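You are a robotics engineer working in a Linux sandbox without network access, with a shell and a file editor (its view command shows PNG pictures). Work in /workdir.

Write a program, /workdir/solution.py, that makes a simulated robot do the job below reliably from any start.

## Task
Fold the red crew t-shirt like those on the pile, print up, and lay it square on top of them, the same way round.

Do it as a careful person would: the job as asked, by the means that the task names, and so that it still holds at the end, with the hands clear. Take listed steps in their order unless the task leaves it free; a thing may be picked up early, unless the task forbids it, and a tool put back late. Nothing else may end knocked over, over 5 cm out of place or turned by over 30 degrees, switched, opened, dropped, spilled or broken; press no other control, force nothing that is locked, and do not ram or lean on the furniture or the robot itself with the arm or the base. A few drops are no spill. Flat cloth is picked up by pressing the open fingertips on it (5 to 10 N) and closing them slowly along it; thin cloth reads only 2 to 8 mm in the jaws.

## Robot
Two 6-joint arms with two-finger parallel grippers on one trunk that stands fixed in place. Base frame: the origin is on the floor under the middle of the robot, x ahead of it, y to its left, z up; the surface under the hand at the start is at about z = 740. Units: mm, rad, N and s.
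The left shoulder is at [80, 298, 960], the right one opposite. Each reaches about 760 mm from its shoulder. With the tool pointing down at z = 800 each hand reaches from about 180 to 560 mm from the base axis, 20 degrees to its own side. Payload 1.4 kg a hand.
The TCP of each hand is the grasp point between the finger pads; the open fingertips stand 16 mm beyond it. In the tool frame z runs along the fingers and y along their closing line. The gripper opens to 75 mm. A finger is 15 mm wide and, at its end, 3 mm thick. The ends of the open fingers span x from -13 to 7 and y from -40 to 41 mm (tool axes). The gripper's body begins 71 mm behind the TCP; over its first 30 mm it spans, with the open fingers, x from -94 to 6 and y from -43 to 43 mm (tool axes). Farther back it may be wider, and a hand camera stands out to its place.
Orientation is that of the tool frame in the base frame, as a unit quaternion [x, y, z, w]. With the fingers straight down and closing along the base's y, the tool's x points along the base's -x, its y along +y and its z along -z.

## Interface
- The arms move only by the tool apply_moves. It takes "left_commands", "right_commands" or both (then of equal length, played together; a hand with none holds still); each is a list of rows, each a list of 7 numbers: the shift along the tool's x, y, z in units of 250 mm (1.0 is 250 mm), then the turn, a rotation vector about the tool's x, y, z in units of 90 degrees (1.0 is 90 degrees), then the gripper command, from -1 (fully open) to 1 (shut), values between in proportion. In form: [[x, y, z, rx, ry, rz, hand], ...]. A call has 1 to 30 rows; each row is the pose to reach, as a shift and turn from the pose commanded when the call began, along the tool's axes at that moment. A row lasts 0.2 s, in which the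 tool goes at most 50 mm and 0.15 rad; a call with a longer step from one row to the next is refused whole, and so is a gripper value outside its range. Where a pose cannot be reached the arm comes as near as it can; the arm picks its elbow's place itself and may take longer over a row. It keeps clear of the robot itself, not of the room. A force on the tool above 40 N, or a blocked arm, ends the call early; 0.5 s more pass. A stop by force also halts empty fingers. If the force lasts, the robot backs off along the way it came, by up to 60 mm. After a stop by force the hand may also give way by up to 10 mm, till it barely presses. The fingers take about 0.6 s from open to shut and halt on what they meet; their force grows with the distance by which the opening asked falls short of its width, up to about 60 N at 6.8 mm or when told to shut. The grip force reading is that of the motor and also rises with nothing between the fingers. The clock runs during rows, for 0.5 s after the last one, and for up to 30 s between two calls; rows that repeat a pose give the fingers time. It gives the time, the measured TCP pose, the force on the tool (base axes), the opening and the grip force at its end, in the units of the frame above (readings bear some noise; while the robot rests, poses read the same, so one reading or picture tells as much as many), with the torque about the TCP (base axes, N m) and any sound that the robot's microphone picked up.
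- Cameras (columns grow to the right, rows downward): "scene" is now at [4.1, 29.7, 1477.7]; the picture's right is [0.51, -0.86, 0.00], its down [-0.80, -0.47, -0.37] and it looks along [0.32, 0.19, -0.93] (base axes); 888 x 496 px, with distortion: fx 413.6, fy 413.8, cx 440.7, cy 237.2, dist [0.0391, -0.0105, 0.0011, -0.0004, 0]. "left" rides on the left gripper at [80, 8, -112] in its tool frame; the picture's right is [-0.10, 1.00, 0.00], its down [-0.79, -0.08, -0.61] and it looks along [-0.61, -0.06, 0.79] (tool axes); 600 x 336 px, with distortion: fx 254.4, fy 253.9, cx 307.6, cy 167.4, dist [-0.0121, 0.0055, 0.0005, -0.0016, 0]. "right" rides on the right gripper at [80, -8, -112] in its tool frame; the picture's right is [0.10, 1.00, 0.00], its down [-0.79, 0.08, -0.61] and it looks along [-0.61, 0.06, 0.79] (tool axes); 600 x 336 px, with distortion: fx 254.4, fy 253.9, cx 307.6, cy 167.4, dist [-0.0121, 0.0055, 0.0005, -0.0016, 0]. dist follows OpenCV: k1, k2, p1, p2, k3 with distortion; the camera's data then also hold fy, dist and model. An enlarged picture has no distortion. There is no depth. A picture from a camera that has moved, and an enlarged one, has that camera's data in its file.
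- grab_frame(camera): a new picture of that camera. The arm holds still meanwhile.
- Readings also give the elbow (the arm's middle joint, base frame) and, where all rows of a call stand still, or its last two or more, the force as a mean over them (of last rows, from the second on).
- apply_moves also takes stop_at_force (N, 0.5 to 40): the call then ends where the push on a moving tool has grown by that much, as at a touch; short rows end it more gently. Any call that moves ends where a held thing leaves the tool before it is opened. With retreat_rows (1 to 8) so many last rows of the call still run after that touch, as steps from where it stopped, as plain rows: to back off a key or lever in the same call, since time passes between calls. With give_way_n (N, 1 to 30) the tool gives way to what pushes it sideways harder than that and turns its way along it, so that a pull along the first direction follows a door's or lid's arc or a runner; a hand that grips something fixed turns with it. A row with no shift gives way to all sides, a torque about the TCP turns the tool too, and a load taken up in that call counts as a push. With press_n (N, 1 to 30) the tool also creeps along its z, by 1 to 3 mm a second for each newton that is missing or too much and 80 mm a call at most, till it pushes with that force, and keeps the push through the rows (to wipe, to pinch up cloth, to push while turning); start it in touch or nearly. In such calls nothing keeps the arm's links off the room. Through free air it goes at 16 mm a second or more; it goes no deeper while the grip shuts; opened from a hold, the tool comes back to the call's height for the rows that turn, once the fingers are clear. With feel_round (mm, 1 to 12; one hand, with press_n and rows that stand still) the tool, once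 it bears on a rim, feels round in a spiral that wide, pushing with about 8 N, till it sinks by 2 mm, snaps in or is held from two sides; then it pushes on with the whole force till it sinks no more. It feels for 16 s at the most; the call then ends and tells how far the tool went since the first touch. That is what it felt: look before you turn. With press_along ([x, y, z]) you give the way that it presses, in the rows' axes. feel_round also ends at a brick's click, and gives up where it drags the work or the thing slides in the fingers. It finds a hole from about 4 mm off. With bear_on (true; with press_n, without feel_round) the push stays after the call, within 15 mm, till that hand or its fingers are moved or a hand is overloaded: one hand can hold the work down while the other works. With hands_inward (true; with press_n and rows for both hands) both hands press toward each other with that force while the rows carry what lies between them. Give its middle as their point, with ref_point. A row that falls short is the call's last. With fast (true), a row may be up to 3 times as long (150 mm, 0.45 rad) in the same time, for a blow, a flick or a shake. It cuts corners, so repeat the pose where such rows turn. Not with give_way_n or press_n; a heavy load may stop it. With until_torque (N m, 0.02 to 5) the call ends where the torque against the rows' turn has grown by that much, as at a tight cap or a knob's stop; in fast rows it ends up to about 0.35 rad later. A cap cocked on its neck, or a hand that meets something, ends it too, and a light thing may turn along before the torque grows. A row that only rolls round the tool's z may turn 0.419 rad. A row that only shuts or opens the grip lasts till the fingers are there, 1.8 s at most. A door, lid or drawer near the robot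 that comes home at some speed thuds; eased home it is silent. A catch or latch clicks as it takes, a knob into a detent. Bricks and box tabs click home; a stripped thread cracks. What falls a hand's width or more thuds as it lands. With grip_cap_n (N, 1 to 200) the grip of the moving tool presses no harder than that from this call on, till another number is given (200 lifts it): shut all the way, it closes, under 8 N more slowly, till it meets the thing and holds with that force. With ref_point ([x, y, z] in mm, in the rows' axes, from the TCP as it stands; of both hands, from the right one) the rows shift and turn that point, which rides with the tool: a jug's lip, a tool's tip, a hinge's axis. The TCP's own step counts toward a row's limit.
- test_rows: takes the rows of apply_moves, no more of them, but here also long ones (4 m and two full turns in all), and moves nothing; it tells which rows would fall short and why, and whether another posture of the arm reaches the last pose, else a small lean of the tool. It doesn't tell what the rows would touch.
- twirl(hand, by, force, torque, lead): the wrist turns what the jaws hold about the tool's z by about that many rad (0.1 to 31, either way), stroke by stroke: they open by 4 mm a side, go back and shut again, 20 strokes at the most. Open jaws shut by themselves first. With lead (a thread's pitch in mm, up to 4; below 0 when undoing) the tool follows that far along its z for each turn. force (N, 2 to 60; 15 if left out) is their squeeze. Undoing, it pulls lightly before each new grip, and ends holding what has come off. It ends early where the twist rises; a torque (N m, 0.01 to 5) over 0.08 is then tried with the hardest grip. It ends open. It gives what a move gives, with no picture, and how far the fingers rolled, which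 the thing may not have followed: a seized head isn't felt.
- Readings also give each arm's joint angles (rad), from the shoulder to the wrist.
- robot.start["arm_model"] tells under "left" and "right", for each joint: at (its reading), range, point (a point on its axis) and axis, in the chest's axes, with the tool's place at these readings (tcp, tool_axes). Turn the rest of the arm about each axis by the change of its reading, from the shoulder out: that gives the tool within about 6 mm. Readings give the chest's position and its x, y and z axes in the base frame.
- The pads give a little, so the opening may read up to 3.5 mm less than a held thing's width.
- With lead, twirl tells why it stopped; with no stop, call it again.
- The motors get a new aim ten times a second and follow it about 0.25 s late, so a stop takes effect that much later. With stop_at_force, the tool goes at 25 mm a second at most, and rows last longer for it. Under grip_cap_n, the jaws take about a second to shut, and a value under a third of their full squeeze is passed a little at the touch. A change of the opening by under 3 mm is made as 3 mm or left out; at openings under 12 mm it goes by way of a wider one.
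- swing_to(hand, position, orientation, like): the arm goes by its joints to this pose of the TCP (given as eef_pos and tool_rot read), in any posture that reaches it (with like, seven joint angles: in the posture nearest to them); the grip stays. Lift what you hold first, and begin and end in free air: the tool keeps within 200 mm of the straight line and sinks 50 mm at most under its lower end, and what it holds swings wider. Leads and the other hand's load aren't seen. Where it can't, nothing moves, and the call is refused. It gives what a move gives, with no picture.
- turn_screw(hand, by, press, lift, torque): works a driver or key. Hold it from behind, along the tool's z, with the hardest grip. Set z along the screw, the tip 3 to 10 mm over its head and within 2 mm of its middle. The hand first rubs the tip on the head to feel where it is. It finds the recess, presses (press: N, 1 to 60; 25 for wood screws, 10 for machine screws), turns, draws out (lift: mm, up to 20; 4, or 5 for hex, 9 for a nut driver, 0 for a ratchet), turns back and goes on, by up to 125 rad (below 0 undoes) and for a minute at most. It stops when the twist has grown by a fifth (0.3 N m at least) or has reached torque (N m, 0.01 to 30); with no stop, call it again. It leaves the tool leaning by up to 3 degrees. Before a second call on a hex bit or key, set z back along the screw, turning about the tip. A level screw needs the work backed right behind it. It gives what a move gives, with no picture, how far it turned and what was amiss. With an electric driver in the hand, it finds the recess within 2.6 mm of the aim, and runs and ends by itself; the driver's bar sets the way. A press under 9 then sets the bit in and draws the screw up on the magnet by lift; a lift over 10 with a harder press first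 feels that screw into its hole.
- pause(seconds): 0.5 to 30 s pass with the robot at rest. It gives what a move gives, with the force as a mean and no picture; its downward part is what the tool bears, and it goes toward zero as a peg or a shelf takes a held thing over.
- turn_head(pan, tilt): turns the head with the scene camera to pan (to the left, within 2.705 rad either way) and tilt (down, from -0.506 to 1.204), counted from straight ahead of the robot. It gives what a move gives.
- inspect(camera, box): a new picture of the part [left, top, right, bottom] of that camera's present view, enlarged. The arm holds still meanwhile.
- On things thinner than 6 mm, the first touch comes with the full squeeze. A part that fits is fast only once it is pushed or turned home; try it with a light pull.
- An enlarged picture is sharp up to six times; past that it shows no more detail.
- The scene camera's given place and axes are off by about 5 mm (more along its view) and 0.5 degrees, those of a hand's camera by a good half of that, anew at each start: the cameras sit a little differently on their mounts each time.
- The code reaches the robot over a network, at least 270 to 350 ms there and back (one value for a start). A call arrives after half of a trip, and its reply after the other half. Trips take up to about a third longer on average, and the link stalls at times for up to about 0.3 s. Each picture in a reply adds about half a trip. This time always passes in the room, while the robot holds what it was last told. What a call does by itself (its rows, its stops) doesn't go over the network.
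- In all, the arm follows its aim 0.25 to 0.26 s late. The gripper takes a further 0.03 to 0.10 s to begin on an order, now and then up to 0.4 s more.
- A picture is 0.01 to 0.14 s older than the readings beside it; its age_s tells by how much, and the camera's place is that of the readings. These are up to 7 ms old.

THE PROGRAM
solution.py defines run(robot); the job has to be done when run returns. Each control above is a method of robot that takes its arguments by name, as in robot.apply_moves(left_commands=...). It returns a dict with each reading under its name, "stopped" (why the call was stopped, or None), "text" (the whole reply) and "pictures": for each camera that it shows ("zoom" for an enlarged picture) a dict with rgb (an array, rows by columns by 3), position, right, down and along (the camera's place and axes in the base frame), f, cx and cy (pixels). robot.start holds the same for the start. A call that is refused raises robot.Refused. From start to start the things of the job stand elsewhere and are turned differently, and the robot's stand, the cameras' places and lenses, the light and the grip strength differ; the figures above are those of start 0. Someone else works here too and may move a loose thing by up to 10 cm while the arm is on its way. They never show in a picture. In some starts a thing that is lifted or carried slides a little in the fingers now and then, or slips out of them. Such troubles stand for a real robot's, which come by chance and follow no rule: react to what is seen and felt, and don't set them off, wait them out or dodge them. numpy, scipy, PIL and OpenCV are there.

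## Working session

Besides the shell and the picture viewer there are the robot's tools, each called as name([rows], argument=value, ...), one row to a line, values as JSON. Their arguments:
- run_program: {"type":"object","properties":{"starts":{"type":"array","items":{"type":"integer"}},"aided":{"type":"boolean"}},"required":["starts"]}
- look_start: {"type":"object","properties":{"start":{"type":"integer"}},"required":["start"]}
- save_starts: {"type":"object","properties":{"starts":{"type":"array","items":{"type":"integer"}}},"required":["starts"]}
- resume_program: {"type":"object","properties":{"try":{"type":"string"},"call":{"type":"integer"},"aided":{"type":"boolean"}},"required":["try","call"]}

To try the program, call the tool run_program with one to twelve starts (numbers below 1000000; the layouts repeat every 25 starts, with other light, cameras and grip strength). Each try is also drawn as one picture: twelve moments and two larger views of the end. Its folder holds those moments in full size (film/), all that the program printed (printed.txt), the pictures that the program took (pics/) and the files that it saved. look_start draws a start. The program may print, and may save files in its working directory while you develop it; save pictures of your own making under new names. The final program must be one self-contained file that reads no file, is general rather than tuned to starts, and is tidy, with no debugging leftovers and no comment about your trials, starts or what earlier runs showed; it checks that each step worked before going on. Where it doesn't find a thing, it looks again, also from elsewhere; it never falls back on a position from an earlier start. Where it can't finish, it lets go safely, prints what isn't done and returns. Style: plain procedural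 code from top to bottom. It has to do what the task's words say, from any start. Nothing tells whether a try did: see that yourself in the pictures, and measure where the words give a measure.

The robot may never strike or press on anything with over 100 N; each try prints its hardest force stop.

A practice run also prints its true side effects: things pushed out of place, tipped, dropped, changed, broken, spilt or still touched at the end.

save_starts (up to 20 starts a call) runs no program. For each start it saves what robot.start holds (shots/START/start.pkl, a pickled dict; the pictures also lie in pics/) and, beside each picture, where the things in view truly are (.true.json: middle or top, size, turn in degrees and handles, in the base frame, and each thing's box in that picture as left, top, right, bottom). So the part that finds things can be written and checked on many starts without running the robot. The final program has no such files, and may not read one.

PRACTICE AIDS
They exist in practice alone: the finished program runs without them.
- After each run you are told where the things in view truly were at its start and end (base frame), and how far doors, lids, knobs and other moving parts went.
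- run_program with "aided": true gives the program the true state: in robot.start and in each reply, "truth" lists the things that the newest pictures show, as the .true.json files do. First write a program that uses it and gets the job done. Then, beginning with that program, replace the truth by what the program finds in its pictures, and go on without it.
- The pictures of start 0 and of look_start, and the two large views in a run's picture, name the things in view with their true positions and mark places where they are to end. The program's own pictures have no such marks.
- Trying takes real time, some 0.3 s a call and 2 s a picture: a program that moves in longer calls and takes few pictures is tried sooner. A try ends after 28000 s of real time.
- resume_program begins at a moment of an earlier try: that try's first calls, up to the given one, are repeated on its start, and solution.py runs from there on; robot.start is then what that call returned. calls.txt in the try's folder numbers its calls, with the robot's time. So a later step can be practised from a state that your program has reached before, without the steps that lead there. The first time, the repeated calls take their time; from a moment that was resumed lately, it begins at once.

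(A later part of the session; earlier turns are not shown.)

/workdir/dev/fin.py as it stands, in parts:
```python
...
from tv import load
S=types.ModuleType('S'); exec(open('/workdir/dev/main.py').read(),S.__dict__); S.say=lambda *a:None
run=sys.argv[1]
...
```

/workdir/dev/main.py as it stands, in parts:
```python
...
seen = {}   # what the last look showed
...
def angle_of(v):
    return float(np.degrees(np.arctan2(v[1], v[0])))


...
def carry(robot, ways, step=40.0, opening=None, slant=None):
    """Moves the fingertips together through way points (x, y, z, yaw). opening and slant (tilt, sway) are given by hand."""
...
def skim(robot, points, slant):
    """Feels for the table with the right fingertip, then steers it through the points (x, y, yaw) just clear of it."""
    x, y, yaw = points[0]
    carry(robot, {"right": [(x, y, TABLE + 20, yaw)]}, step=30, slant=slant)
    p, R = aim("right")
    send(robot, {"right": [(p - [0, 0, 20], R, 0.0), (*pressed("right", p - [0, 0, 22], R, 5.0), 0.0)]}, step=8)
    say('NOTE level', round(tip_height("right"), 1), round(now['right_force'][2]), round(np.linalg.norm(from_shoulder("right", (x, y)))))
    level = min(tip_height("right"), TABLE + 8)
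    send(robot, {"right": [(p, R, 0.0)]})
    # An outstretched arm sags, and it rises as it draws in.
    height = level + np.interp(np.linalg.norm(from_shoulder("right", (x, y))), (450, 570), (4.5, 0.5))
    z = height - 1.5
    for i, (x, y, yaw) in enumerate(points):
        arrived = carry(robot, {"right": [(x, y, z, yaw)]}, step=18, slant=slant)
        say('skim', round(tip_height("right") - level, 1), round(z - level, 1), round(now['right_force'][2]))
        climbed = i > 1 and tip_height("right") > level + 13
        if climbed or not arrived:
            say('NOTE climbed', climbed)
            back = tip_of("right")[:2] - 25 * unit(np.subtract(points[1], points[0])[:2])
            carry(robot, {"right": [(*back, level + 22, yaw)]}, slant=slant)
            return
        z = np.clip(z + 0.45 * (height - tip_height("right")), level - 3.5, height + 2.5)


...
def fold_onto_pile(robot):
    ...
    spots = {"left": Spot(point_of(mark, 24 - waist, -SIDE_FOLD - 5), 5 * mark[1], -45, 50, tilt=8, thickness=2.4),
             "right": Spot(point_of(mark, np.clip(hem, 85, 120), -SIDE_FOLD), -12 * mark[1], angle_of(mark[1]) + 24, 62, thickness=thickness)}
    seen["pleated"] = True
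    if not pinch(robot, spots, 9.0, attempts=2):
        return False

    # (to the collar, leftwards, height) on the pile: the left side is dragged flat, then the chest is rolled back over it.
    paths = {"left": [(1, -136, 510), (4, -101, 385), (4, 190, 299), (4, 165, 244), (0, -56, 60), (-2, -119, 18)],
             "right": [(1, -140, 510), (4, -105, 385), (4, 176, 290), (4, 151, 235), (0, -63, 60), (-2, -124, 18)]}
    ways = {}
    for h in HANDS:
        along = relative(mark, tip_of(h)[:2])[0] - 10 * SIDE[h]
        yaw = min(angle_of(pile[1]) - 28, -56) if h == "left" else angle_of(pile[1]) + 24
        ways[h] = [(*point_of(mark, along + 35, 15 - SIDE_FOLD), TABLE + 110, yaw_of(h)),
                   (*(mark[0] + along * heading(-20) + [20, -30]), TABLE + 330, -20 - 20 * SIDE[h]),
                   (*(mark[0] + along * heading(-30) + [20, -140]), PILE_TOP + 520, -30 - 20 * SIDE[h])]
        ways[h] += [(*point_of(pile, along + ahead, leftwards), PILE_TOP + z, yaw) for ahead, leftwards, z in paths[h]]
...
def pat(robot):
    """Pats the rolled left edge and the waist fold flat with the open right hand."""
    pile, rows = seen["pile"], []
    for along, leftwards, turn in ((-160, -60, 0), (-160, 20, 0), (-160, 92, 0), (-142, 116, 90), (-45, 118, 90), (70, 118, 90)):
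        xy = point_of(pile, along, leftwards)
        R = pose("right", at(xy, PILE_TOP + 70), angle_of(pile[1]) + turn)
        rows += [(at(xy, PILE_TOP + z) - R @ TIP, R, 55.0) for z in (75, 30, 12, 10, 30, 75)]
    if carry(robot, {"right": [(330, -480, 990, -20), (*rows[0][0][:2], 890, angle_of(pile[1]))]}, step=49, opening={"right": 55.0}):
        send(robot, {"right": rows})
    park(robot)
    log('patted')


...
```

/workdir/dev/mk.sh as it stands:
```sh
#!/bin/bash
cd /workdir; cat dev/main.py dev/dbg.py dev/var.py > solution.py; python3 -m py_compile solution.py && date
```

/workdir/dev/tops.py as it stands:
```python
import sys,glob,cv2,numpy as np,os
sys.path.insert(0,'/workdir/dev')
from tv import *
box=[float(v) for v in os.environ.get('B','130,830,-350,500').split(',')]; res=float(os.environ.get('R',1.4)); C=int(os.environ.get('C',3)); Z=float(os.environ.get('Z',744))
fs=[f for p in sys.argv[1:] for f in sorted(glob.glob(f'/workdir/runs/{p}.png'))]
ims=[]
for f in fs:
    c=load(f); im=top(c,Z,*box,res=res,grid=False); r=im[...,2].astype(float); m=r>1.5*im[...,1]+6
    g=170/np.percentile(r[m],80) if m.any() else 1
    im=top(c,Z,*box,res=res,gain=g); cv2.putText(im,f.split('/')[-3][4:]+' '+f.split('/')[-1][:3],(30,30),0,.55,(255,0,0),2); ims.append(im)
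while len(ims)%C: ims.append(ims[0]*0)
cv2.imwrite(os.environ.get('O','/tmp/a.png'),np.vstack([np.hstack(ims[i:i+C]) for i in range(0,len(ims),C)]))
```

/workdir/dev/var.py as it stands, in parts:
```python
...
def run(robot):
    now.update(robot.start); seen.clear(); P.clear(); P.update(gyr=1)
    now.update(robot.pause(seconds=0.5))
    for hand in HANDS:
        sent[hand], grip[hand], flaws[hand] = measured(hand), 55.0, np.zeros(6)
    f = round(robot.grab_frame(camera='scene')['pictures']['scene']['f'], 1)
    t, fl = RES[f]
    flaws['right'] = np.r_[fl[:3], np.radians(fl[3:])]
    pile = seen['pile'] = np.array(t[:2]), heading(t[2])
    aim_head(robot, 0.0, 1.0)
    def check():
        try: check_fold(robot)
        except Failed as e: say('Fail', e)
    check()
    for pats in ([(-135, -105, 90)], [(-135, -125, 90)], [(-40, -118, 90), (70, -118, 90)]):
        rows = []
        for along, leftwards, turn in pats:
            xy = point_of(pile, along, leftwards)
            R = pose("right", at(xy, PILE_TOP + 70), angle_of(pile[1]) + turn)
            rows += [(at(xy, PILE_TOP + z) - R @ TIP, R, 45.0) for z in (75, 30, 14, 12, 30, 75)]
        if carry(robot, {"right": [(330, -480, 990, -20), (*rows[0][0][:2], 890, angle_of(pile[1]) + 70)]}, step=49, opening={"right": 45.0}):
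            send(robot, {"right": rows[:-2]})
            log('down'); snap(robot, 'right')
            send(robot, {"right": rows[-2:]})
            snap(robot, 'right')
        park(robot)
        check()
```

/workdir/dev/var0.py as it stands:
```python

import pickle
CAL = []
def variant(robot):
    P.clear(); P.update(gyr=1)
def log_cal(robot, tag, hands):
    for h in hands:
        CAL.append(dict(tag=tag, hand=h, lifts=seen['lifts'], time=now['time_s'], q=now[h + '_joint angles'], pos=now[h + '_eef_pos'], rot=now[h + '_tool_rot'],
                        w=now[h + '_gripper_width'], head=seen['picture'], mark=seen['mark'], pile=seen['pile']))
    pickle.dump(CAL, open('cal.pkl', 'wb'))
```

View /tmp/a.png

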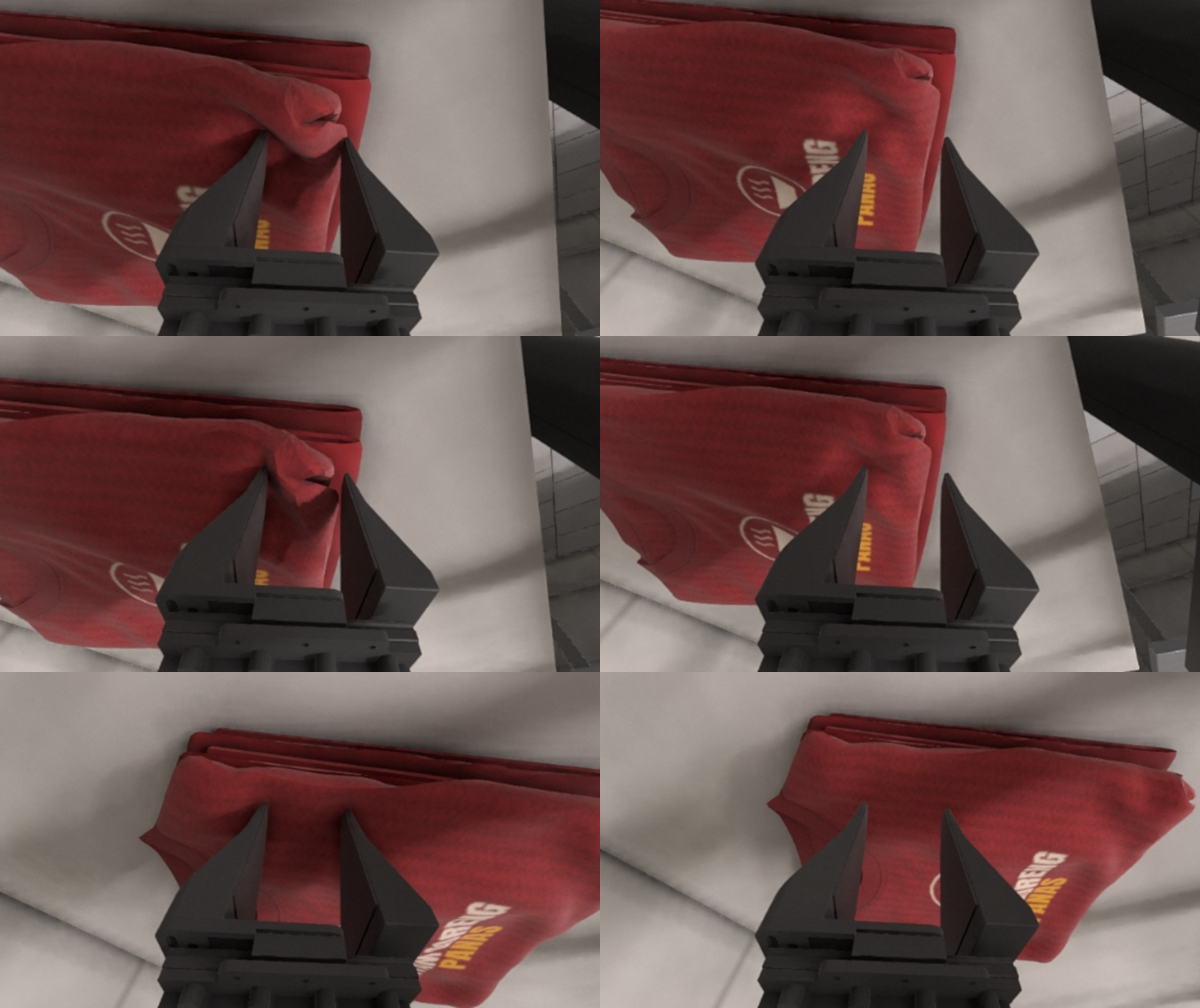

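```bash
cd /workdir && grep -E "top_z|NOTE check" runs/027_start26/log.txt | cut -c1-220
```

```text
   truth {centre: [542, -293, 791], corners: [[576, -495, 785], [759, -273, 789], [501, -96, 806], [351, -306, 805]], top_z: 830, own_corners: [[703, -362, 781], [601, -420, 787], [580, -274, 788], [548, -373, 780]], nec
NOTE check [-0. 10.] 5 [ 188. -198.  156. -149.]
   truth {centre: [542, -293, 790], corners: [[576, -495, 785], [759, -273, 789], [501, -96, 806], [350, -307, 804]], top_z: 826, own_corners: [[703, -362, 781], [601, -420, 787], [580, -274, 788], [548, -373, 780]], nec
NOTE check [-0. 11.] 5 [ 188. -198.  156. -149.]
   truth {centre: [542, -293, 790], corners: [[576, -495, 785], [759, -273, 789], [501, -96, 806], [348, -307, 803]], top_z: 822, own_corners: [[703, -362, 781], [601, -420, 787], [580, -274, 788], [548, -373, 780]], nec
NOTE check [-0. 11.] 5 [ 188. -198.  156. -150.]
   truth {centre: [542, -293, 790], corners: [[575, -495, 784], [760, -273, 789], [501, -96, 806], [348, -307, 803]], top_z: 822, own_corners: [[703, -362, 781], [601, -420, 787], [580, -274, 788], [548, -373, 780]], nec
NOTE check [-0. 10.] 5 [ 188. -198.  156. -150.]
```

```bash
cd /workdir && cp dev/var0.py dev/var.py && python3 - <<'EOF'
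s=open('dev/main.py').read()
def rep(a,b):
    global s
    assert s.count(a)==1,a
    s=s.replace(a,b)
rep('''"right": [(1, -140, 510), (4, -105, 385), (4, 176, 290), (4, 151, 235), (0, -63, 60), (-2, -124, 18)]}''',
    '''"right": [(1, -143, 510), (4, -108, 385), (4, 170, 290), (4, 145, 235), (0, -67, 60), (-2, -127, 18)]}''')
rep('''    """Pats the rolled left edge and the waist fold flat with the open right hand."""
    pile, rows = seen["pile"], []
    for along, leftwards, turn in ((-160, -60, 0), (-160, 20, 0), (-160, 92, 0), (-142, 116, 90), (-45, 118, 90), (70, 118, 90)):''',
'''    """Pats the pinched corner, the waist fold and the rolled left edge flat with the open right hand."""
    pile, rows = seen["pile"], []
    for along, leftwards, turn in ((-130, -120, 90), (-148, -98, 0), (-160, -60, 0), (-160, 20, 0), (-160, 92, 0),
                                   (-142, 116, 90), (-45, 118, 90), (70, 118, 90)):''')
rep('''(*rows[0][0][:2], 890, angle_of(pile[1]))]}''','''(*rows[0][0][:2], 890, angle_of(pile[1]) + 70)]}''')
open('dev/main.py','w').write(s)
EOF
cat > dev/final.sh <<'EOF'
#!/bin/bash
cd /workdir
grep -vE '^\s*(say|log|snap|log_extra|log_truth|log_cal|variant)\(' dev/main.py > solution.py && python3 -m py_compile solution.py && wc -l solution.py && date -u
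EOF
bash dev/final.sh; python3 -m pyflakes solution.py 2>&1 | head; grep -nE "say|log_|snap|variant|truth|open\(" solution.py; awk '{ if (length($0)>140) print FILENAME": "FNR": "length($0) }' solution.py; cat dev/t8.py
```

```text
856 solution.py
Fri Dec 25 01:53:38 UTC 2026
python3.13: No module named pyflakes
solution.py: 148: 143
solution.py: 213: 142
solution.py: 359: 149
solution.py: 441: 142
solution.py: 515: 141
solution.py: 547: 146
solution.py: 622: 141
solution.py: 725: 144
solution.py: 763: 142
solution.py: 795: 142
"""dry run of solution.py, fed with the pictures of run 010"""
import sys,os,glob,pickle,time; sys.path.insert(0,'/workdir/dev'); os.chdir('/tmp'); starts=[int(a) for a in sys.argv[1:]]; sys.argv=sys.argv[:1]
src=open('/workdir/dev/fake.py').read().replace("S.run(r)","test(S,r)").replace("if cam[2]<762 or","if").replace("worst[0]<0.02","worst[0]<0.02 and worst[1][2]>750").replace("s.d[h+'_tool_rot']=list","s.d[h+'_gripper_width']=max(4.5,37.5*(1-r[6]));s.d[h+'_tool_rot']=list")
exec(src)
from tv import load
def test(S,r):
    S.say=lambda *a:print(*a); S.log_extra=lambda r:None; S.snap=lambda *a:None
    d=f'/workdir/runs/010_start{N}/pics'; zs=[load(f) for f in sorted(glob.glob(d+'/*_zoom.png'))]; sc=load(sorted(glob.glob(d+'/*_scene.png'))[1])
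    if 'AGAIN' not in open(d+'/../log.txt').read(): del zs[1]
    k=[0]; S.calibrate=lambda r,h:S.flaws.update({h:np.array([3,5,0,float(os.environ.get("PI",0)),.04,.05])})
    r.grab_frame=lambda **kw:{"pictures":{kw["camera"]:sc}}; r.inspect=lambda **kw:{'pictures':{'zoom':zs[min(k[0],len(zs)-1)]}}
    lg,cr=S.let_go,S.carry
    def let_go(r,**kw): lg(r,**kw); k[0]+=1
    def carry(r,w,step=40,**kw):
        if step==30: k[0]+=1
        return cr(r,w,step,**kw)
    S.let_go,S.carry=let_go,carry
    t=time.time(); S.run(r); print('cpu',time.time()-t)
for N in starts:
    print('=====',N); run(N)
```

```bash
cd /workdir && cat > dev/unused.py <<'EOF'
import ast,collections
t=ast.parse(open('/workdir/solution.py').read())
loads=collections.Counter(n.id for n in ast.walk(t) if isinstance(n,ast.Name) and isinstance(n.ctx,ast.Load))
for n in t.body:
    if isinstance(n,ast.FunctionDef):
        if not loads[n.name] and n.name!='run': print('unused function',n.name)
        st={m.id for m in ast.walk(n) if isinstance(m,ast.Name) and isinstance(m.ctx,ast.Store)}|{a.arg for a in n.args.args}
        ld={m.id for m in ast.walk(n) if isinstance(m,ast.Name) and isinstance(m.ctx,ast.Load)}
        if st-ld-{'_'}: print(n.name,st-ld-{'_'})
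    if isinstance(n,ast.Assign):
        for m in n.targets:
            if not loads[m.id]: print('unused',m.id)
import builtins
defd={n.name for n in ast.walk(t) if isinstance(n,(ast.FunctionDef,ast.ClassDef))}|{n.id for n in ast.walk(t) if isinstance(n,ast.Name) and isinstance(n.ctx,ast.Store)}|{n.arg for n in ast.walk(t) if isinstance(n,ast.arg)}|{(n.asname or n.name) for n in ast.walk(t) if isinstance(n,ast.alias)}
print('undefined',[k for k in loads if k not in defd and not hasattr(builtins,k)])
EOF
python3 dev/unused.py; for s in 51 65; do echo == $s; grep -B4 -A8 EXTRA runs/026_start$s/log.txt | grep -v truth | cut -c1-260; done; grep -h "NOTE level" runs/026_start*/log.txt | sort -k5 -n | tr '\n' ';'; bash dev/mk.sh; PI=0.06 python3 dev/t8.py 11 2>&1 | tail -30 | cut -c1-200
```

```text
undefined ['trouble']
== 51
disturbed 0.0
NOTE level 741.8 6 473
skim 8.2 2.2 1
   EXTRA stopped in row 2 (right hand): the force on the tool passed its limit at 40 N (the readings are from after the stop); the commanded pose is now the measured one {}
skim 2.7 0.2 1
NOTE climbed False
NOTE slid [  1. 105.] -12
== 65
disturbed 0.0
   EXTRA stopped in row 5 (right hand): the force on the tool passed its limit at 40 N (the readings are from after the stop); the commanded pose is now the measured one {}
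NOTE level 743.1 1 518
skim 1.0 0.7 1
skim -0.1 1.3 1
skim 3.2 2.4 0
skim 0.5 2.0 -2
skim 0.1 2.8 -1
skim 0.3 3.8 0
skim 0.6 4.6 0
NOTE level 744.4 8 364;NOTE level 741.0 6 372;NOTE level 742.3 7 406;NOTE level 741.7 6 419;NOTE level 740.3 5 422;NOTE level 740.9 4 433;NOTE level 740.8 6 436;NOTE level 741.0 6 442;NOTE level 741.1 5 442;NOTE level 743.1 8 442;NOTE level 740.6 6 445;NOTE level 741.2 7 446;NOTE level 740.0 6 469;NOTE level 741.9 6 472;NOTE level 741.8 6 473;NOTE level 742.1 6 477;NOTE level 744.2 7 479;NOTE level 741.1 5 480;NOTE level 740.9 4 486;NOTE level 745.3 8 486;NOTE level 743.7 7 488;NOTE level 738.8 6 501;NOTE level 743.1 1 518;NOTE level 741.4 5 524;NOTE level 743.3 4 531;NOTE level 743.8 7 535;NOTE level 742.7 7 540;NOTE level 744.6 7 542;NOTE level 743.1 5 548;NOTE level 743.3 7 549;NOTE level 743.1 5 558;NOTE level 741.5 5 561;NOTE level 741.6 6 569;NOTE level 745.7 8 576;NOTE level 744.1 6 579;NOTE level 746.7 9 580;NOTE level 743.2 6 590;NOTE level 743.8 6 593;NOTE level 744.6 6 596;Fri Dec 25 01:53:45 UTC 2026
skim 4.0 4.1 0
skim 4.2 4.3 0
skim 4.3 4.4 0
skim 4.4 4.5 0
skim 4.4 4.5 0
skim 4.4 4.5 0
NOTE slid [10.  4.] 0
pile (array([ 516.68389361, -270.30770279]), -37.44407482738615) 3.546860652083991
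rumple [427.07200267 180.82534552] -5 creases 1264.0 shoulders 166.0 neck 194.0 seams 245.0
lengths [159.0, 163.0, 162.0] unevenness 0.42
TARGET 516.7 -270.3 -37.44407482738615
pinch left [280.  53.] -45 -45 8
pinch right [535.  36.] 19 19 22
disturbed 0.0
pinch left [280.  53.] -45 -45 8
pinch right [535.  36.] 19 19 22
NOTE check [-29. -17.] 5 [ 177. -202.  157. -160.]
disturbed 0.0
NOTE level 717.7 0 527
skim 0.5 0.4 0
skim 1.2 1.1 0
skim 1.6 1.4 0
skim 1.7 1.6 0
skim 1.8 1.7 0
skim 1.9 1.8 0
skim 1.9 1.8 0
skim 1.9 1.9 0
NOTE slid [-14. -52.] 9
cpu 4.6015379428863525
start 11 time 188.20000000000007
```

```bash
cd /workdir && python3 - <<'EOF'
s=open('dev/main.py').read()
def rep(a,b):
    global s
    assert s.count(a)==1,a
    s=s.replace(a,b)
rep('''R, 5.0), 0.0)]}, step=8)''','''R, 5.0), 0.0)]}, step=5)''')
rep('''arrived = carry(robot, {"right": [(x, y, z, yaw)]}, step=18, slant=slant)''','''arrived = carry(robot, {"right": [(x, y, z, yaw)]}, step=9 if i < 3 else 18, slant=slant)''')
open('dev/main.py','w').write(s)
EOF
bash dev/final.sh; python3 dev/unused.py
```

```text
856 solution.py
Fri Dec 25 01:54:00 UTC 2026
undefined ['trouble']
```

run_program(starts=[20,21,22,23,24,54,55,56,57,58,59,60])

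```text
start 20: the program ran to its end; ended at 230 s after 107 calls; force stops 0; side effects: none; picture: runs/028_start20/film.png
truly, at the start (base frame, mm): red crew t-shirt middle [520.0, 156.0, 757.0], its own corners (two of the hem, then the upper outer ends) [[285.0, 280.0, 742.0], [402.0, -78.0, 742.0], [641.0, -22.0, 766.0], [539.0, 338.0, 753.0]], the middle of its top edge [696.0, 175.0, 742.0], 45% lying open; folded crew t-shirt middle [537.0, -323.0, 769.0], turned -87.0 degrees; folded crew t-shirt middle [541.0, -317.0, 749.0], turned -90.0 degrees
truly, at the end (base frame, mm): red crew t-shirt middle [531.0, -310.0, 790.0], its own corners (two of the hem, then the upper outer ends) [[690.0, -248.0, 781.0], [674.0, -360.0, 781.0], [556.0, -261.0, 786.0], [603.0, -348.0, 780.0]], the middle of its top edge [709.0, -312.0, 781.0], 29% lying open

start 21: the program ran to its end; ended at 204 s after 90 calls; force stops 0; side effects: none; picture: runs/028_start21/film.png
truly, at the start (base frame, mm): red crew t-shirt middle [499.0, 174.0, 757.0], its own corners (two of the hem, then the upper outer ends) [[257.0, 283.0, 742.0], [396.0, -67.0, 742.0], [631.0, 4.0, 766.0], [507.0, 357.0, 753.0]], the middle of its top edge [674.0, 204.0, 742.0], 45% lying open; folded crew t-shirt middle [503.0, -342.0, 769.0], turned -104.0 degrees; folded crew t-shirt middle [506.0, -335.0, 749.0], turned -107.0 degrees
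truly, at the end (base frame, mm): red crew t-shirt middle [472.0, -332.0, 791.0], its own corners (two of the hem, then the upper outer ends) [[576.0, -350.0, 781.0], [566.0, -406.0, 784.0], [528.0, -299.0, 789.0], [497.0, -408.0, 781.0]], the middle of its top edge [660.0, -358.0, 781.0], 29% lying open

start 22: the program ran to its end; ended at 237 s after 111 calls; force stops 0; side effects: none; picture: runs/028_start22/film.png
truly, at the start (base frame, mm): red crew t-shirt middle [419.0, -7.0, 757.0], its own corners (two of the hem, then the upper outer ends) [[199.0, 143.0, 742.0], [275.0, -226.0, 742.0], [519.0, -197.0, 766.0], [459.0, 172.0, 753.0]], the middle of its top edge [596.0, -8.0, 742.0], 45% lying open; folded crew t-shirt middle [377.0, -497.0, 769.0], turned -80.0 degrees; folded crew t-shirt middle [379.0, -485.0, 749.0], turned -82.0 degrees
truly, at the end (base frame, mm): red crew t-shirt middle [387.0, -503.0, 791.0], its own corners (two of the hem, then the upper outer ends) [[537.0, -432.0, 781.0], [453.0, -549.0, 800.0], [411.0, -469.0, 796.0], [455.0, -548.0, 783.0]], the middle of its top edge [571.0, -486.0, 781.0], 29% lying open; folded crew t-shirt middle [409.0, -489.0, 769.0], turned -86.0 degrees; folded crew t-shirt middle [408.0, -489.0, 749.0], turned -87.0 degrees
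truly, parts that move: top steel drawer unit drawer slides from 0 (shut) to 445 (open) mm: 0 at the start, 0 to 0 on the way, 0 at the end

start 23: the program ran to its end; ended at 230 s after 107 calls; force stops 0; side effects: none; picture: runs/028_start23/film.png
truly, at the start (base frame, mm): red crew t-shirt middle [421.0, 117.0, 757.0], its own corners (two of the hem, then the upper outer ends) [[200.0, 265.0, 742.0], [279.0, -103.0, 742.0], [523.0, -73.0, 766.0], [459.0, 296.0, 753.0]], the middle of its top edge [598.0, 117.0, 742.0], 45% lying open; folded crew t-shirt middle [433.0, -411.0, 769.0], turned -84.0 degrees
truly, at the end (base frame, mm): red crew t-shirt middle [433.0, -412.0, 790.0], its own corners (two of the hem, then the upper outer ends) [[566.0, -367.0, 781.0], [541.0, -465.0, 793.0], [464.0, -361.0, 789.0], [500.0, -471.0, 780.0]], the middle of its top edge [626.0, -400.0, 781.0], 30% lying open; folded crew t-shirt middle [461.0, -403.0, 769.0], turned -89.0 degrees; folded crew t-shirt middle [460.0, -404.0, 749.0], turned -89.0 degrees
truly, parts that move: top steel drawer unit drawer slides from 0 (shut) to 445 (open) mm: 0 at the start, 0 to 0 on the way, 0 at the end

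start 24: the program ran to its end; ended at 236 s after 108 calls; force stops 0; side effects: none; picture: runs/028_start24/film.png
truly, at the start (base frame, mm): red crew t-shirt middle [484.0, -13.0, 757.0], its own corners (two of the hem, then the upper outer ends) [[264.0, 136.0, 742.0], [341.0, -233.0, 742.0], [585.0, -203.0, 766.0], [523.0, 166.0, 753.0]], the middle of its top edge [661.0, -13.0, 742.0], 45% lying open
truly, at the end (base frame, mm): red crew t-shirt middle [507.0, -511.0, 792.0], its own corners (two of the hem, then the upper outer ends) [[638.0, -439.0, 781.0], [637.0, -531.0, 784.0], [532.0, -457.0, 794.0], [573.0, -559.0, 780.0]], the middle of its top edge [680.0, -455.0, 781.0], 28% lying open
truly, parts that move: top steel drawer unit drawer slides from 0 (shut) to 445 (open) mm: 0 at the start, 0 to 0 on the way, 0 at the end

start 54: the program ran to its end; ended at 230 s after 107 calls; force stops 0; side effects: none; picture: runs/028_start54/film.png
truly, at the start (base frame, mm): red crew t-shirt middle [418.0, 141.0, 757.0], its own corners (two of the hem, then the upper outer ends) [[192.0, 282.0, 742.0], [284.0, -84.0, 742.0], [526.0, -45.0, 766.0], [450.0, 321.0, 753.0]], the middle of its top edge [595.0, 148.0, 742.0], 45% lying open; folded crew t-shirt middle [452.0, -348.0, 769.0], turned -88.0 degrees; folded crew t-shirt middle [458.0, -343.0, 749.0], turned -91.0 degrees
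truly, at the end (base frame, mm): red crew t-shirt middle [438.0, -350.0, 790.0], its own corners (two of the hem, then the upper outer ends) [[558.0, -323.0, 784.0], [541.0, -389.0, 786.0], [468.0, -293.0, 793.0], [520.0, -401.0, 780.0]], the middle of its top edge [631.0, -352.0, 781.0], 29% lying open
truly, parts that move: top steel drawer unit drawer slides from 0 (shut) to 445 (open) mm: 0 at the start, 0 to 0 on the way, 0 at the end

start 55: the program ran to its end; ended at 242 s after 108 calls; force stops 0; side effects: none; picture: runs/028_start55/film.png
truly, at the start (base frame, mm): red crew t-shirt middle [476.0, 36.0, 757.0], its own corners (two of the hem, then the upper outer ends) [[243.0, 166.0, 742.0], [352.0, -195.0, 742.0], [592.0, -145.0, 766.0], [499.0, 217.0, 753.0]], the middle of its top edge [652.0, 51.0, 742.0], 46% lying open; folded crew t-shirt middle [424.0, -433.0, 769.0], turned -77.0 degrees; folded crew t-shirt middle [425.0, -424.0, 749.0], turned -80.0 degrees
truly, at the end (base frame, mm): red crew t-shirt middle [415.0, -433.0, 791.0], its own corners (two of the hem, then the upper outer ends) [[522.0, -378.0, 781.0], [549.0, -462.0, 792.0], [434.0, -369.0, 789.0], [487.0, -480.0, 780.0]], the middle of its top edge [594.0, -389.0, 781.0], 28% lying open; folded crew t-shirt middle [438.0, -428.0, 769.0], turned -78.0 degrees; folded crew t-shirt middle [438.0, -429.0, 749.0], turned -79.0 degrees

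start 56: the program ran to its end; ended at 242 s after 108 calls; force stops 0; side effects: none; picture: runs/028_start56/film.png
truly, at the start (base frame, mm): red crew t-shirt middle [414.0, 64.0, 757.0], its own corners (two of the hem, then the upper outer ends) [[189.0, 206.0, 742.0], [278.0, -161.0, 742.0], [521.0, -123.0, 766.0], [447.0, 244.0, 753.0]], the middle of its top edge [591.0, 70.0, 742.0], 46% lying open; folded crew t-shirt middle [359.0, -440.0, 769.0], turned -93.0 degrees; folded crew t-shirt middle [364.0, -440.0, 749.0], turned -95.0 degrees
truly, at the end (base frame, mm): red crew t-shirt middle [355.0, -430.0, 790.0], its own corners (two of the hem, then the upper outer ends) [[551.0, -378.0, 781.0], [444.0, -456.0, 781.0], [409.0, -384.0, 785.0], [403.0, -496.0, 780.0]], the middle of its top edge [537.0, -473.0, 781.0], 29% lying open; folded crew t-shirt middle [385.0, -436.0, 769.0], turned -105.0 degrees; folded crew t-shirt middle [381.0, -432.0, 749.0], turned -109.0 degrees

start 57: the program ran to its end; ended at 238 s after 108 calls; force stops 0; side effects: none; picture: runs/028_start57/film.png
truly, at the start (base frame, mm): red crew t-shirt middle [470.0, -24.0, 757.0], its own corners (two of the hem, then the upper outer ends) [[243.0, 115.0, 742.0], [337.0, -250.0, 742.0], [579.0, -209.0, 766.0], [501.0, 156.0, 753.0]], the middle of its top edge [647.0, -16.0, 742.0], 45% lying open; folded crew t-shirt middle [470.0, -487.0, 769.0], turned -96.0 degrees; folded crew t-shirt middle [475.0, -489.0, 749.0], turned -98.0 degrees
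truly, at the end (base frame, mm): red crew t-shirt middle [452.0, -477.0, 790.0], its own corners (two of the hem, then the upper outer ends) [[604.0, -432.0, 781.0], [540.0, -495.0, 784.0], [483.0, -419.0, 789.0], [515.0, -535.0, 781.0]], the middle of its top edge [638.0, -484.0, 781.0], 29% lying open; folded crew t-shirt middle [475.0, -479.0, 769.0], turned -94.0 degrees; folded crew t-shirt middle [480.0, -491.0, 749.0], turned -96.0 degrees

start 58: the program ran to its end; ended at 240 s after 108 calls; force stops 0; side effects: none; picture: runs/028_start58/film.png
truly, at the start (base frame, mm): red crew t-shirt middle [414.0, -40.0, 757.0], its own corners (two of the hem, then the upper outer ends) [[180.0, 86.0, 742.0], [294.0, -273.0, 742.0], [534.0, -219.0, 766.0], [434.0, 142.0, 753.0]], the middle of its top edge [590.0, -22.0, 742.0], 45% lying open; folded crew t-shirt middle [478.0, -509.0, 769.0], turned -95.0 degrees; folded crew t-shirt middle [483.0, -512.0, 749.0], turned -98.0 degrees
truly, at the end (base frame, mm): red crew t-shirt middle [446.0, -508.0, 791.0], its own corners (two of the hem, then the upper outer ends) [[565.0, -477.0, 782.0], [559.0, -580.0, 788.0], [492.0, -459.0, 789.0], [516.0, -560.0, 781.0]], the middle of its top edge [635.0, -510.0, 781.0], 29% lying open; folded crew t-shirt middle [477.0, -504.0, 769.0], turned -93.0 degrees; folded crew t-shirt middle [483.0, -515.0, 749.0], turned -95.0 degrees

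start 59: the program ran to its end; ended at 216 s after 94 calls; force stops 0; side effects: none; picture: runs/028_start59/film.png
truly, at the start (base frame, mm): red crew t-shirt middle [513.0, 157.0, 757.0], its own corners (two of the hem, then the upper outer ends) [[292.0, 305.0, 742.0], [372.0, -64.0, 742.0], [615.0, -32.0, 766.0], [551.0, 336.0, 753.0]], the middle of its top edge [690.0, 158.0, 742.0], 45% lying open; folded crew t-shirt middle [513.0, -342.0, 769.0], turned -91.0 degrees; folded crew t-shirt middle [519.0, -341.0, 749.0], turned -94.0 degrees
truly, at the end (base frame, mm): red crew t-shirt middle [505.0, -340.0, 790.0], its own corners (two of the hem, then the upper outer ends) [[670.0, -265.0, 781.0], [586.0, -408.0, 798.0], [547.0, -303.0, 785.0], [598.0, -378.0, 781.0]], the middle of its top edge [688.0, -358.0, 781.0], 29% lying open

start 60: the program ran to its end; ended at 224 s after 107 calls; force stops 0; side effects: none; picture: runs/028_start60/film.png
truly, at the start (base frame, mm): red crew t-shirt middle [478.0, 133.0, 757.0], its own corners (two of the hem, then the upper outer ends) [[259.0, 284.0, 742.0], [334.0, -86.0, 742.0], [578.0, -57.0, 766.0], [518.0, 312.0, 753.0]], the middle of its top edge [655.0, 132.0, 742.0], 45% lying open; folded crew t-shirt middle [446.0, -322.0, 769.0], turned -82.0 degrees; folded crew t-shirt middle [449.0, -310.0, 749.0], turned -85.0 degrees
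truly, at the end (base frame, mm): red crew t-shirt middle [426.0, -331.0, 790.0], its own corners (two of the hem, then the upper outer ends) [[550.0, -288.0, 781.0], [526.0, -396.0, 799.0], [464.0, -278.0, 789.0], [493.0, -380.0, 780.0]], the middle of its top edge [607.0, -287.0, 781.0], 28% lying open
```

```bash
cd /workdir; cp solution.py dev/final28.py; for d in runs/028_start*; do echo -n "$d: "; cat $d/printed.txt | tr '\n' ' '; echo; done; python3 dev/fin.py 028 && cp /tmp/a.png /tmp/b.png; END=1 python3 dev/fin.py 028
```

```text
runs/028_start20: 
runs/028_start21: 
runs/028_start22: 
runs/028_start23: 
runs/028_start24: 
runs/028_start54: 
runs/028_start55: 
runs/028_start56: 
runs/028_start57: 
runs/028_start58: 
runs/028_start59: 
runs/028_start60: 
```

View /tmp/b.png

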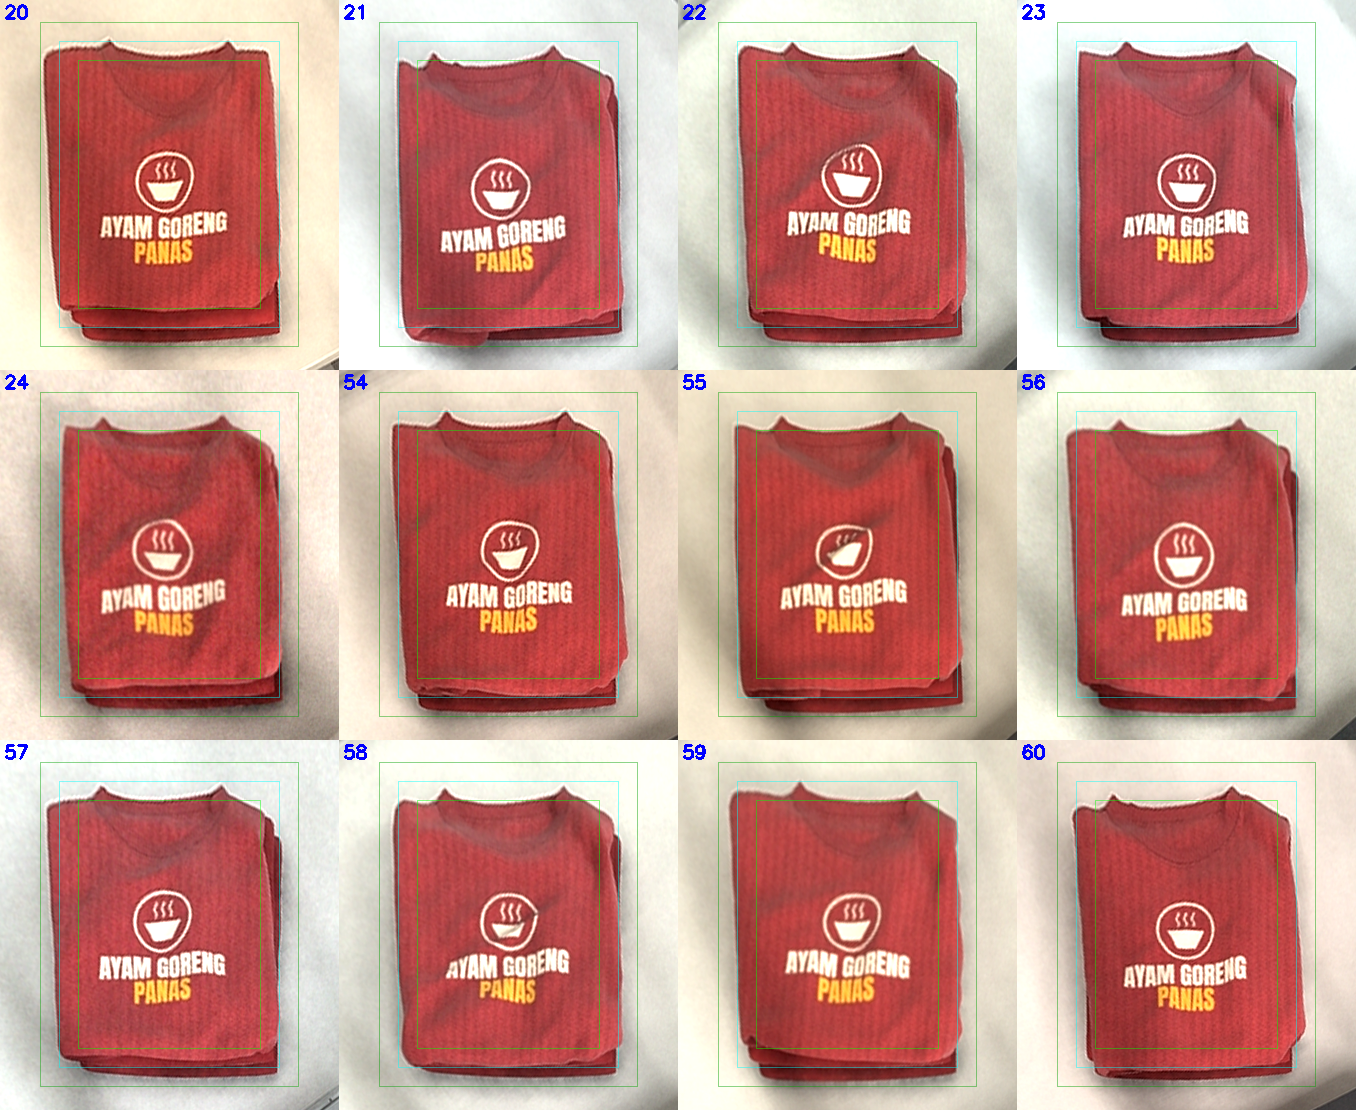

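View /tmp/a.png

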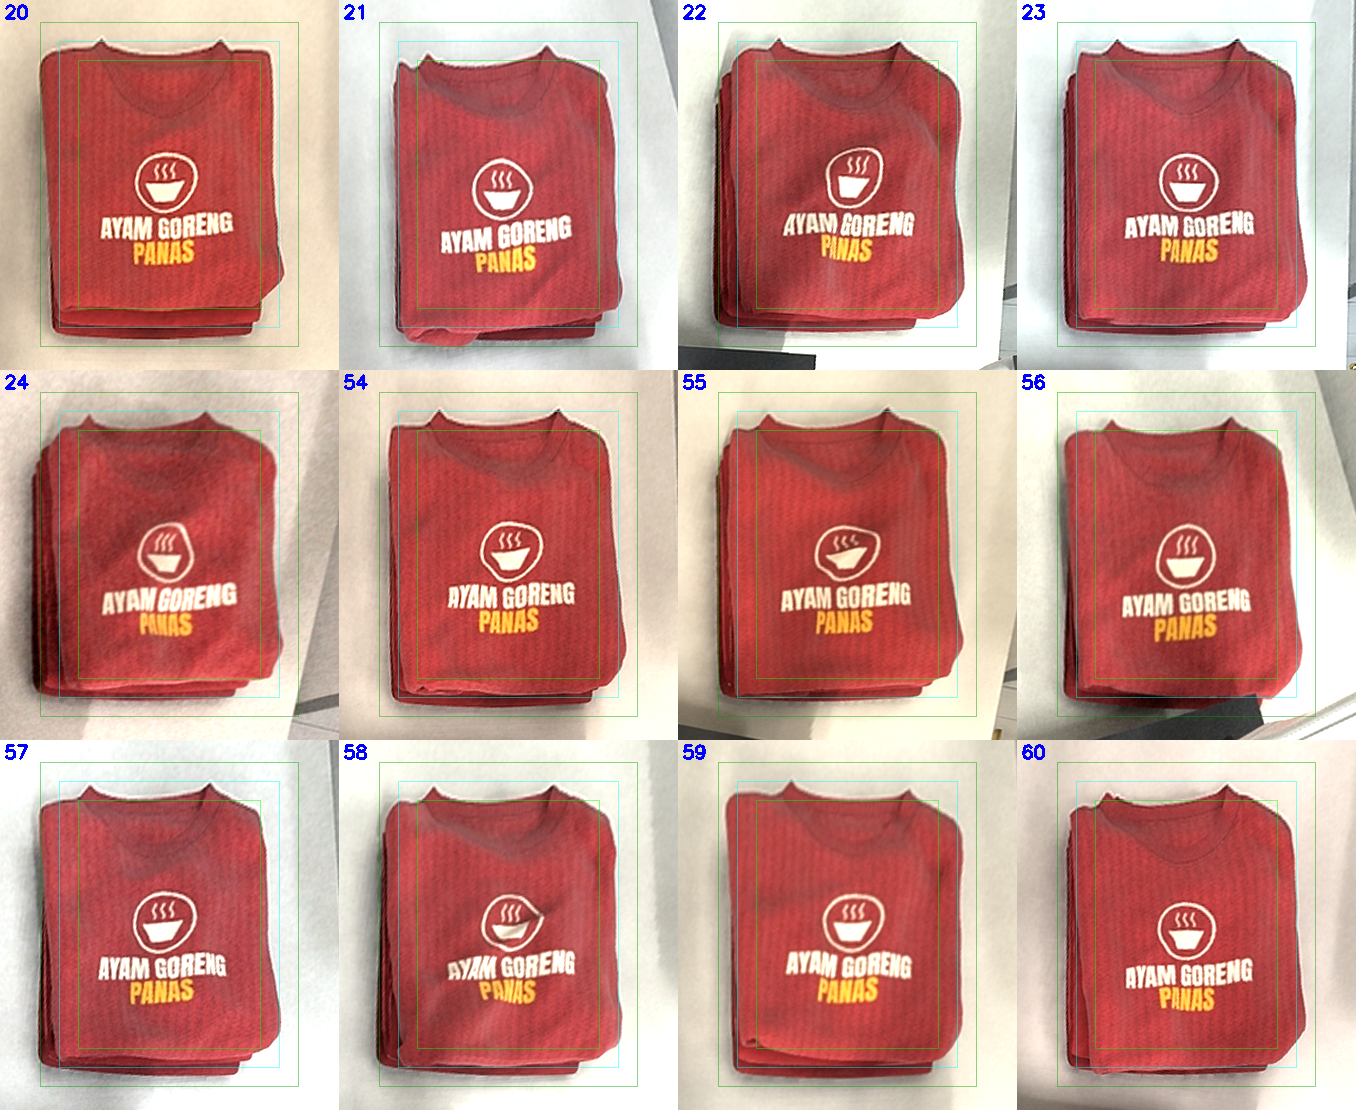

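```bash
cd /workdir && R=0.7 C=2 python3 dev/fin.py 028 20,21,55,58; cat dev/relief.py dev/nth.py | head -70; ls runs/028_start21/pics | grep png | tr '\n' ' '
```

```text
import pickle,numpy as np,cv2,sys,glob,re,types
S=types.ModuleType('S'); exec(open('/workdir/dev/main.py').read(),S.__dict__); S.say=lambda *a:None
ims=[]
for d in sorted(glob.glob(f'/workdir/runs/{sys.argv[1]}_start*'),key=lambda d:int(d.split('start')[1])):
    C=pickle.load(open(d+'/cal.pkl','rb')); c=[c for c in C if c['hand']=='right' and c['pos'][0]>450][0]; m=c['mark']
    A,L=np.meshgrid(np.arange(220,-210,-1.3),np.arange(290,-290,-1.3),indexing='ij'); G=m[0]+A[...,None]*m[1]+L[...,None]*S.left_of(m[1])
    v=S.from_above(c['head'],746,G); r=np.log(cv2.GaussianBlur(v[...,0],(0,0),1.5)+8); mk=(v[...,0]>1.6*v[...,1]).astype(np.float32)
    base=cv2.GaussianBlur(r*mk,(0,0),40)/(cv2.GaussianBlur(mk,(0,0),40)+1e-3)
    im=np.repeat(np.clip(140+700*(r-base),0,255).astype(np.uint8)[...,None],3,2).copy()
    T=open(d+'/log.txt').read().split('TARGET')[1]; p=np.array([float(x) for x in re.search(r'pinch right \[(.*?)\]',T).group(1).split()]); a,l=S.relative(m,p)
    cv2.circle(im,(int((290-l)/1.3),int((220-a)/1.3)),3,(0,0,255),-1)
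    cv2.putText(im,d.split('start')[1]+' '+re.search(r'raised.* w([\d.]+)',T).group(1),(4,18),0,.6,(255,0,0),2); ims.append(im)
while len(ims)%3: ims.append(ims[0]*0)
cv2.imwrite('/tmp/a.png',np.vstack([np.hstack(ims[i:i+3]) for i in range(0,len(ims),3)]))
import sys,glob,os,subprocess
# usage: nth.py run 'starts' 'indices' [kind]
run,starts,idx=sys.argv[1:4]; kind=sys.argv[4] if len(sys.argv)>4 else 'zoom'
out=[]
ss=starts.split(',') if starts!='*' else sorted((d.split('start')[1] for d in glob.glob(f'/workdir/runs/{run}_start*')),key=lambda s:int(s.split('_')[0]))
for s in ss:
    fs=[f for f in sorted(glob.glob(f'/workdir/runs/{run}_start{s}/pics/*_{kind}.png')) if '/000_' not in f]
    for i in idx.split(','):
        out.append(fs[min(int(i),len(fs)-1)][len('/workdir/runs/'):-4])
subprocess.run(['python3','/workdir/dev/tops.py',*out])
000_left.png 000_right.png 000_scene.png 004_scene.png 005_zoom.png 009_zoom.png 022_zoom.png 026_zoom.png 027_left.png 028_right.png 043_zoom.png 044_zoom.png 046_zoom.png 064_zoom.png 065_zoom.png 069_zoom.png 070_left.png 071_right.png 098_zoom.png 099_zoom.png 102_zoom.png 118_zoom.png 
```

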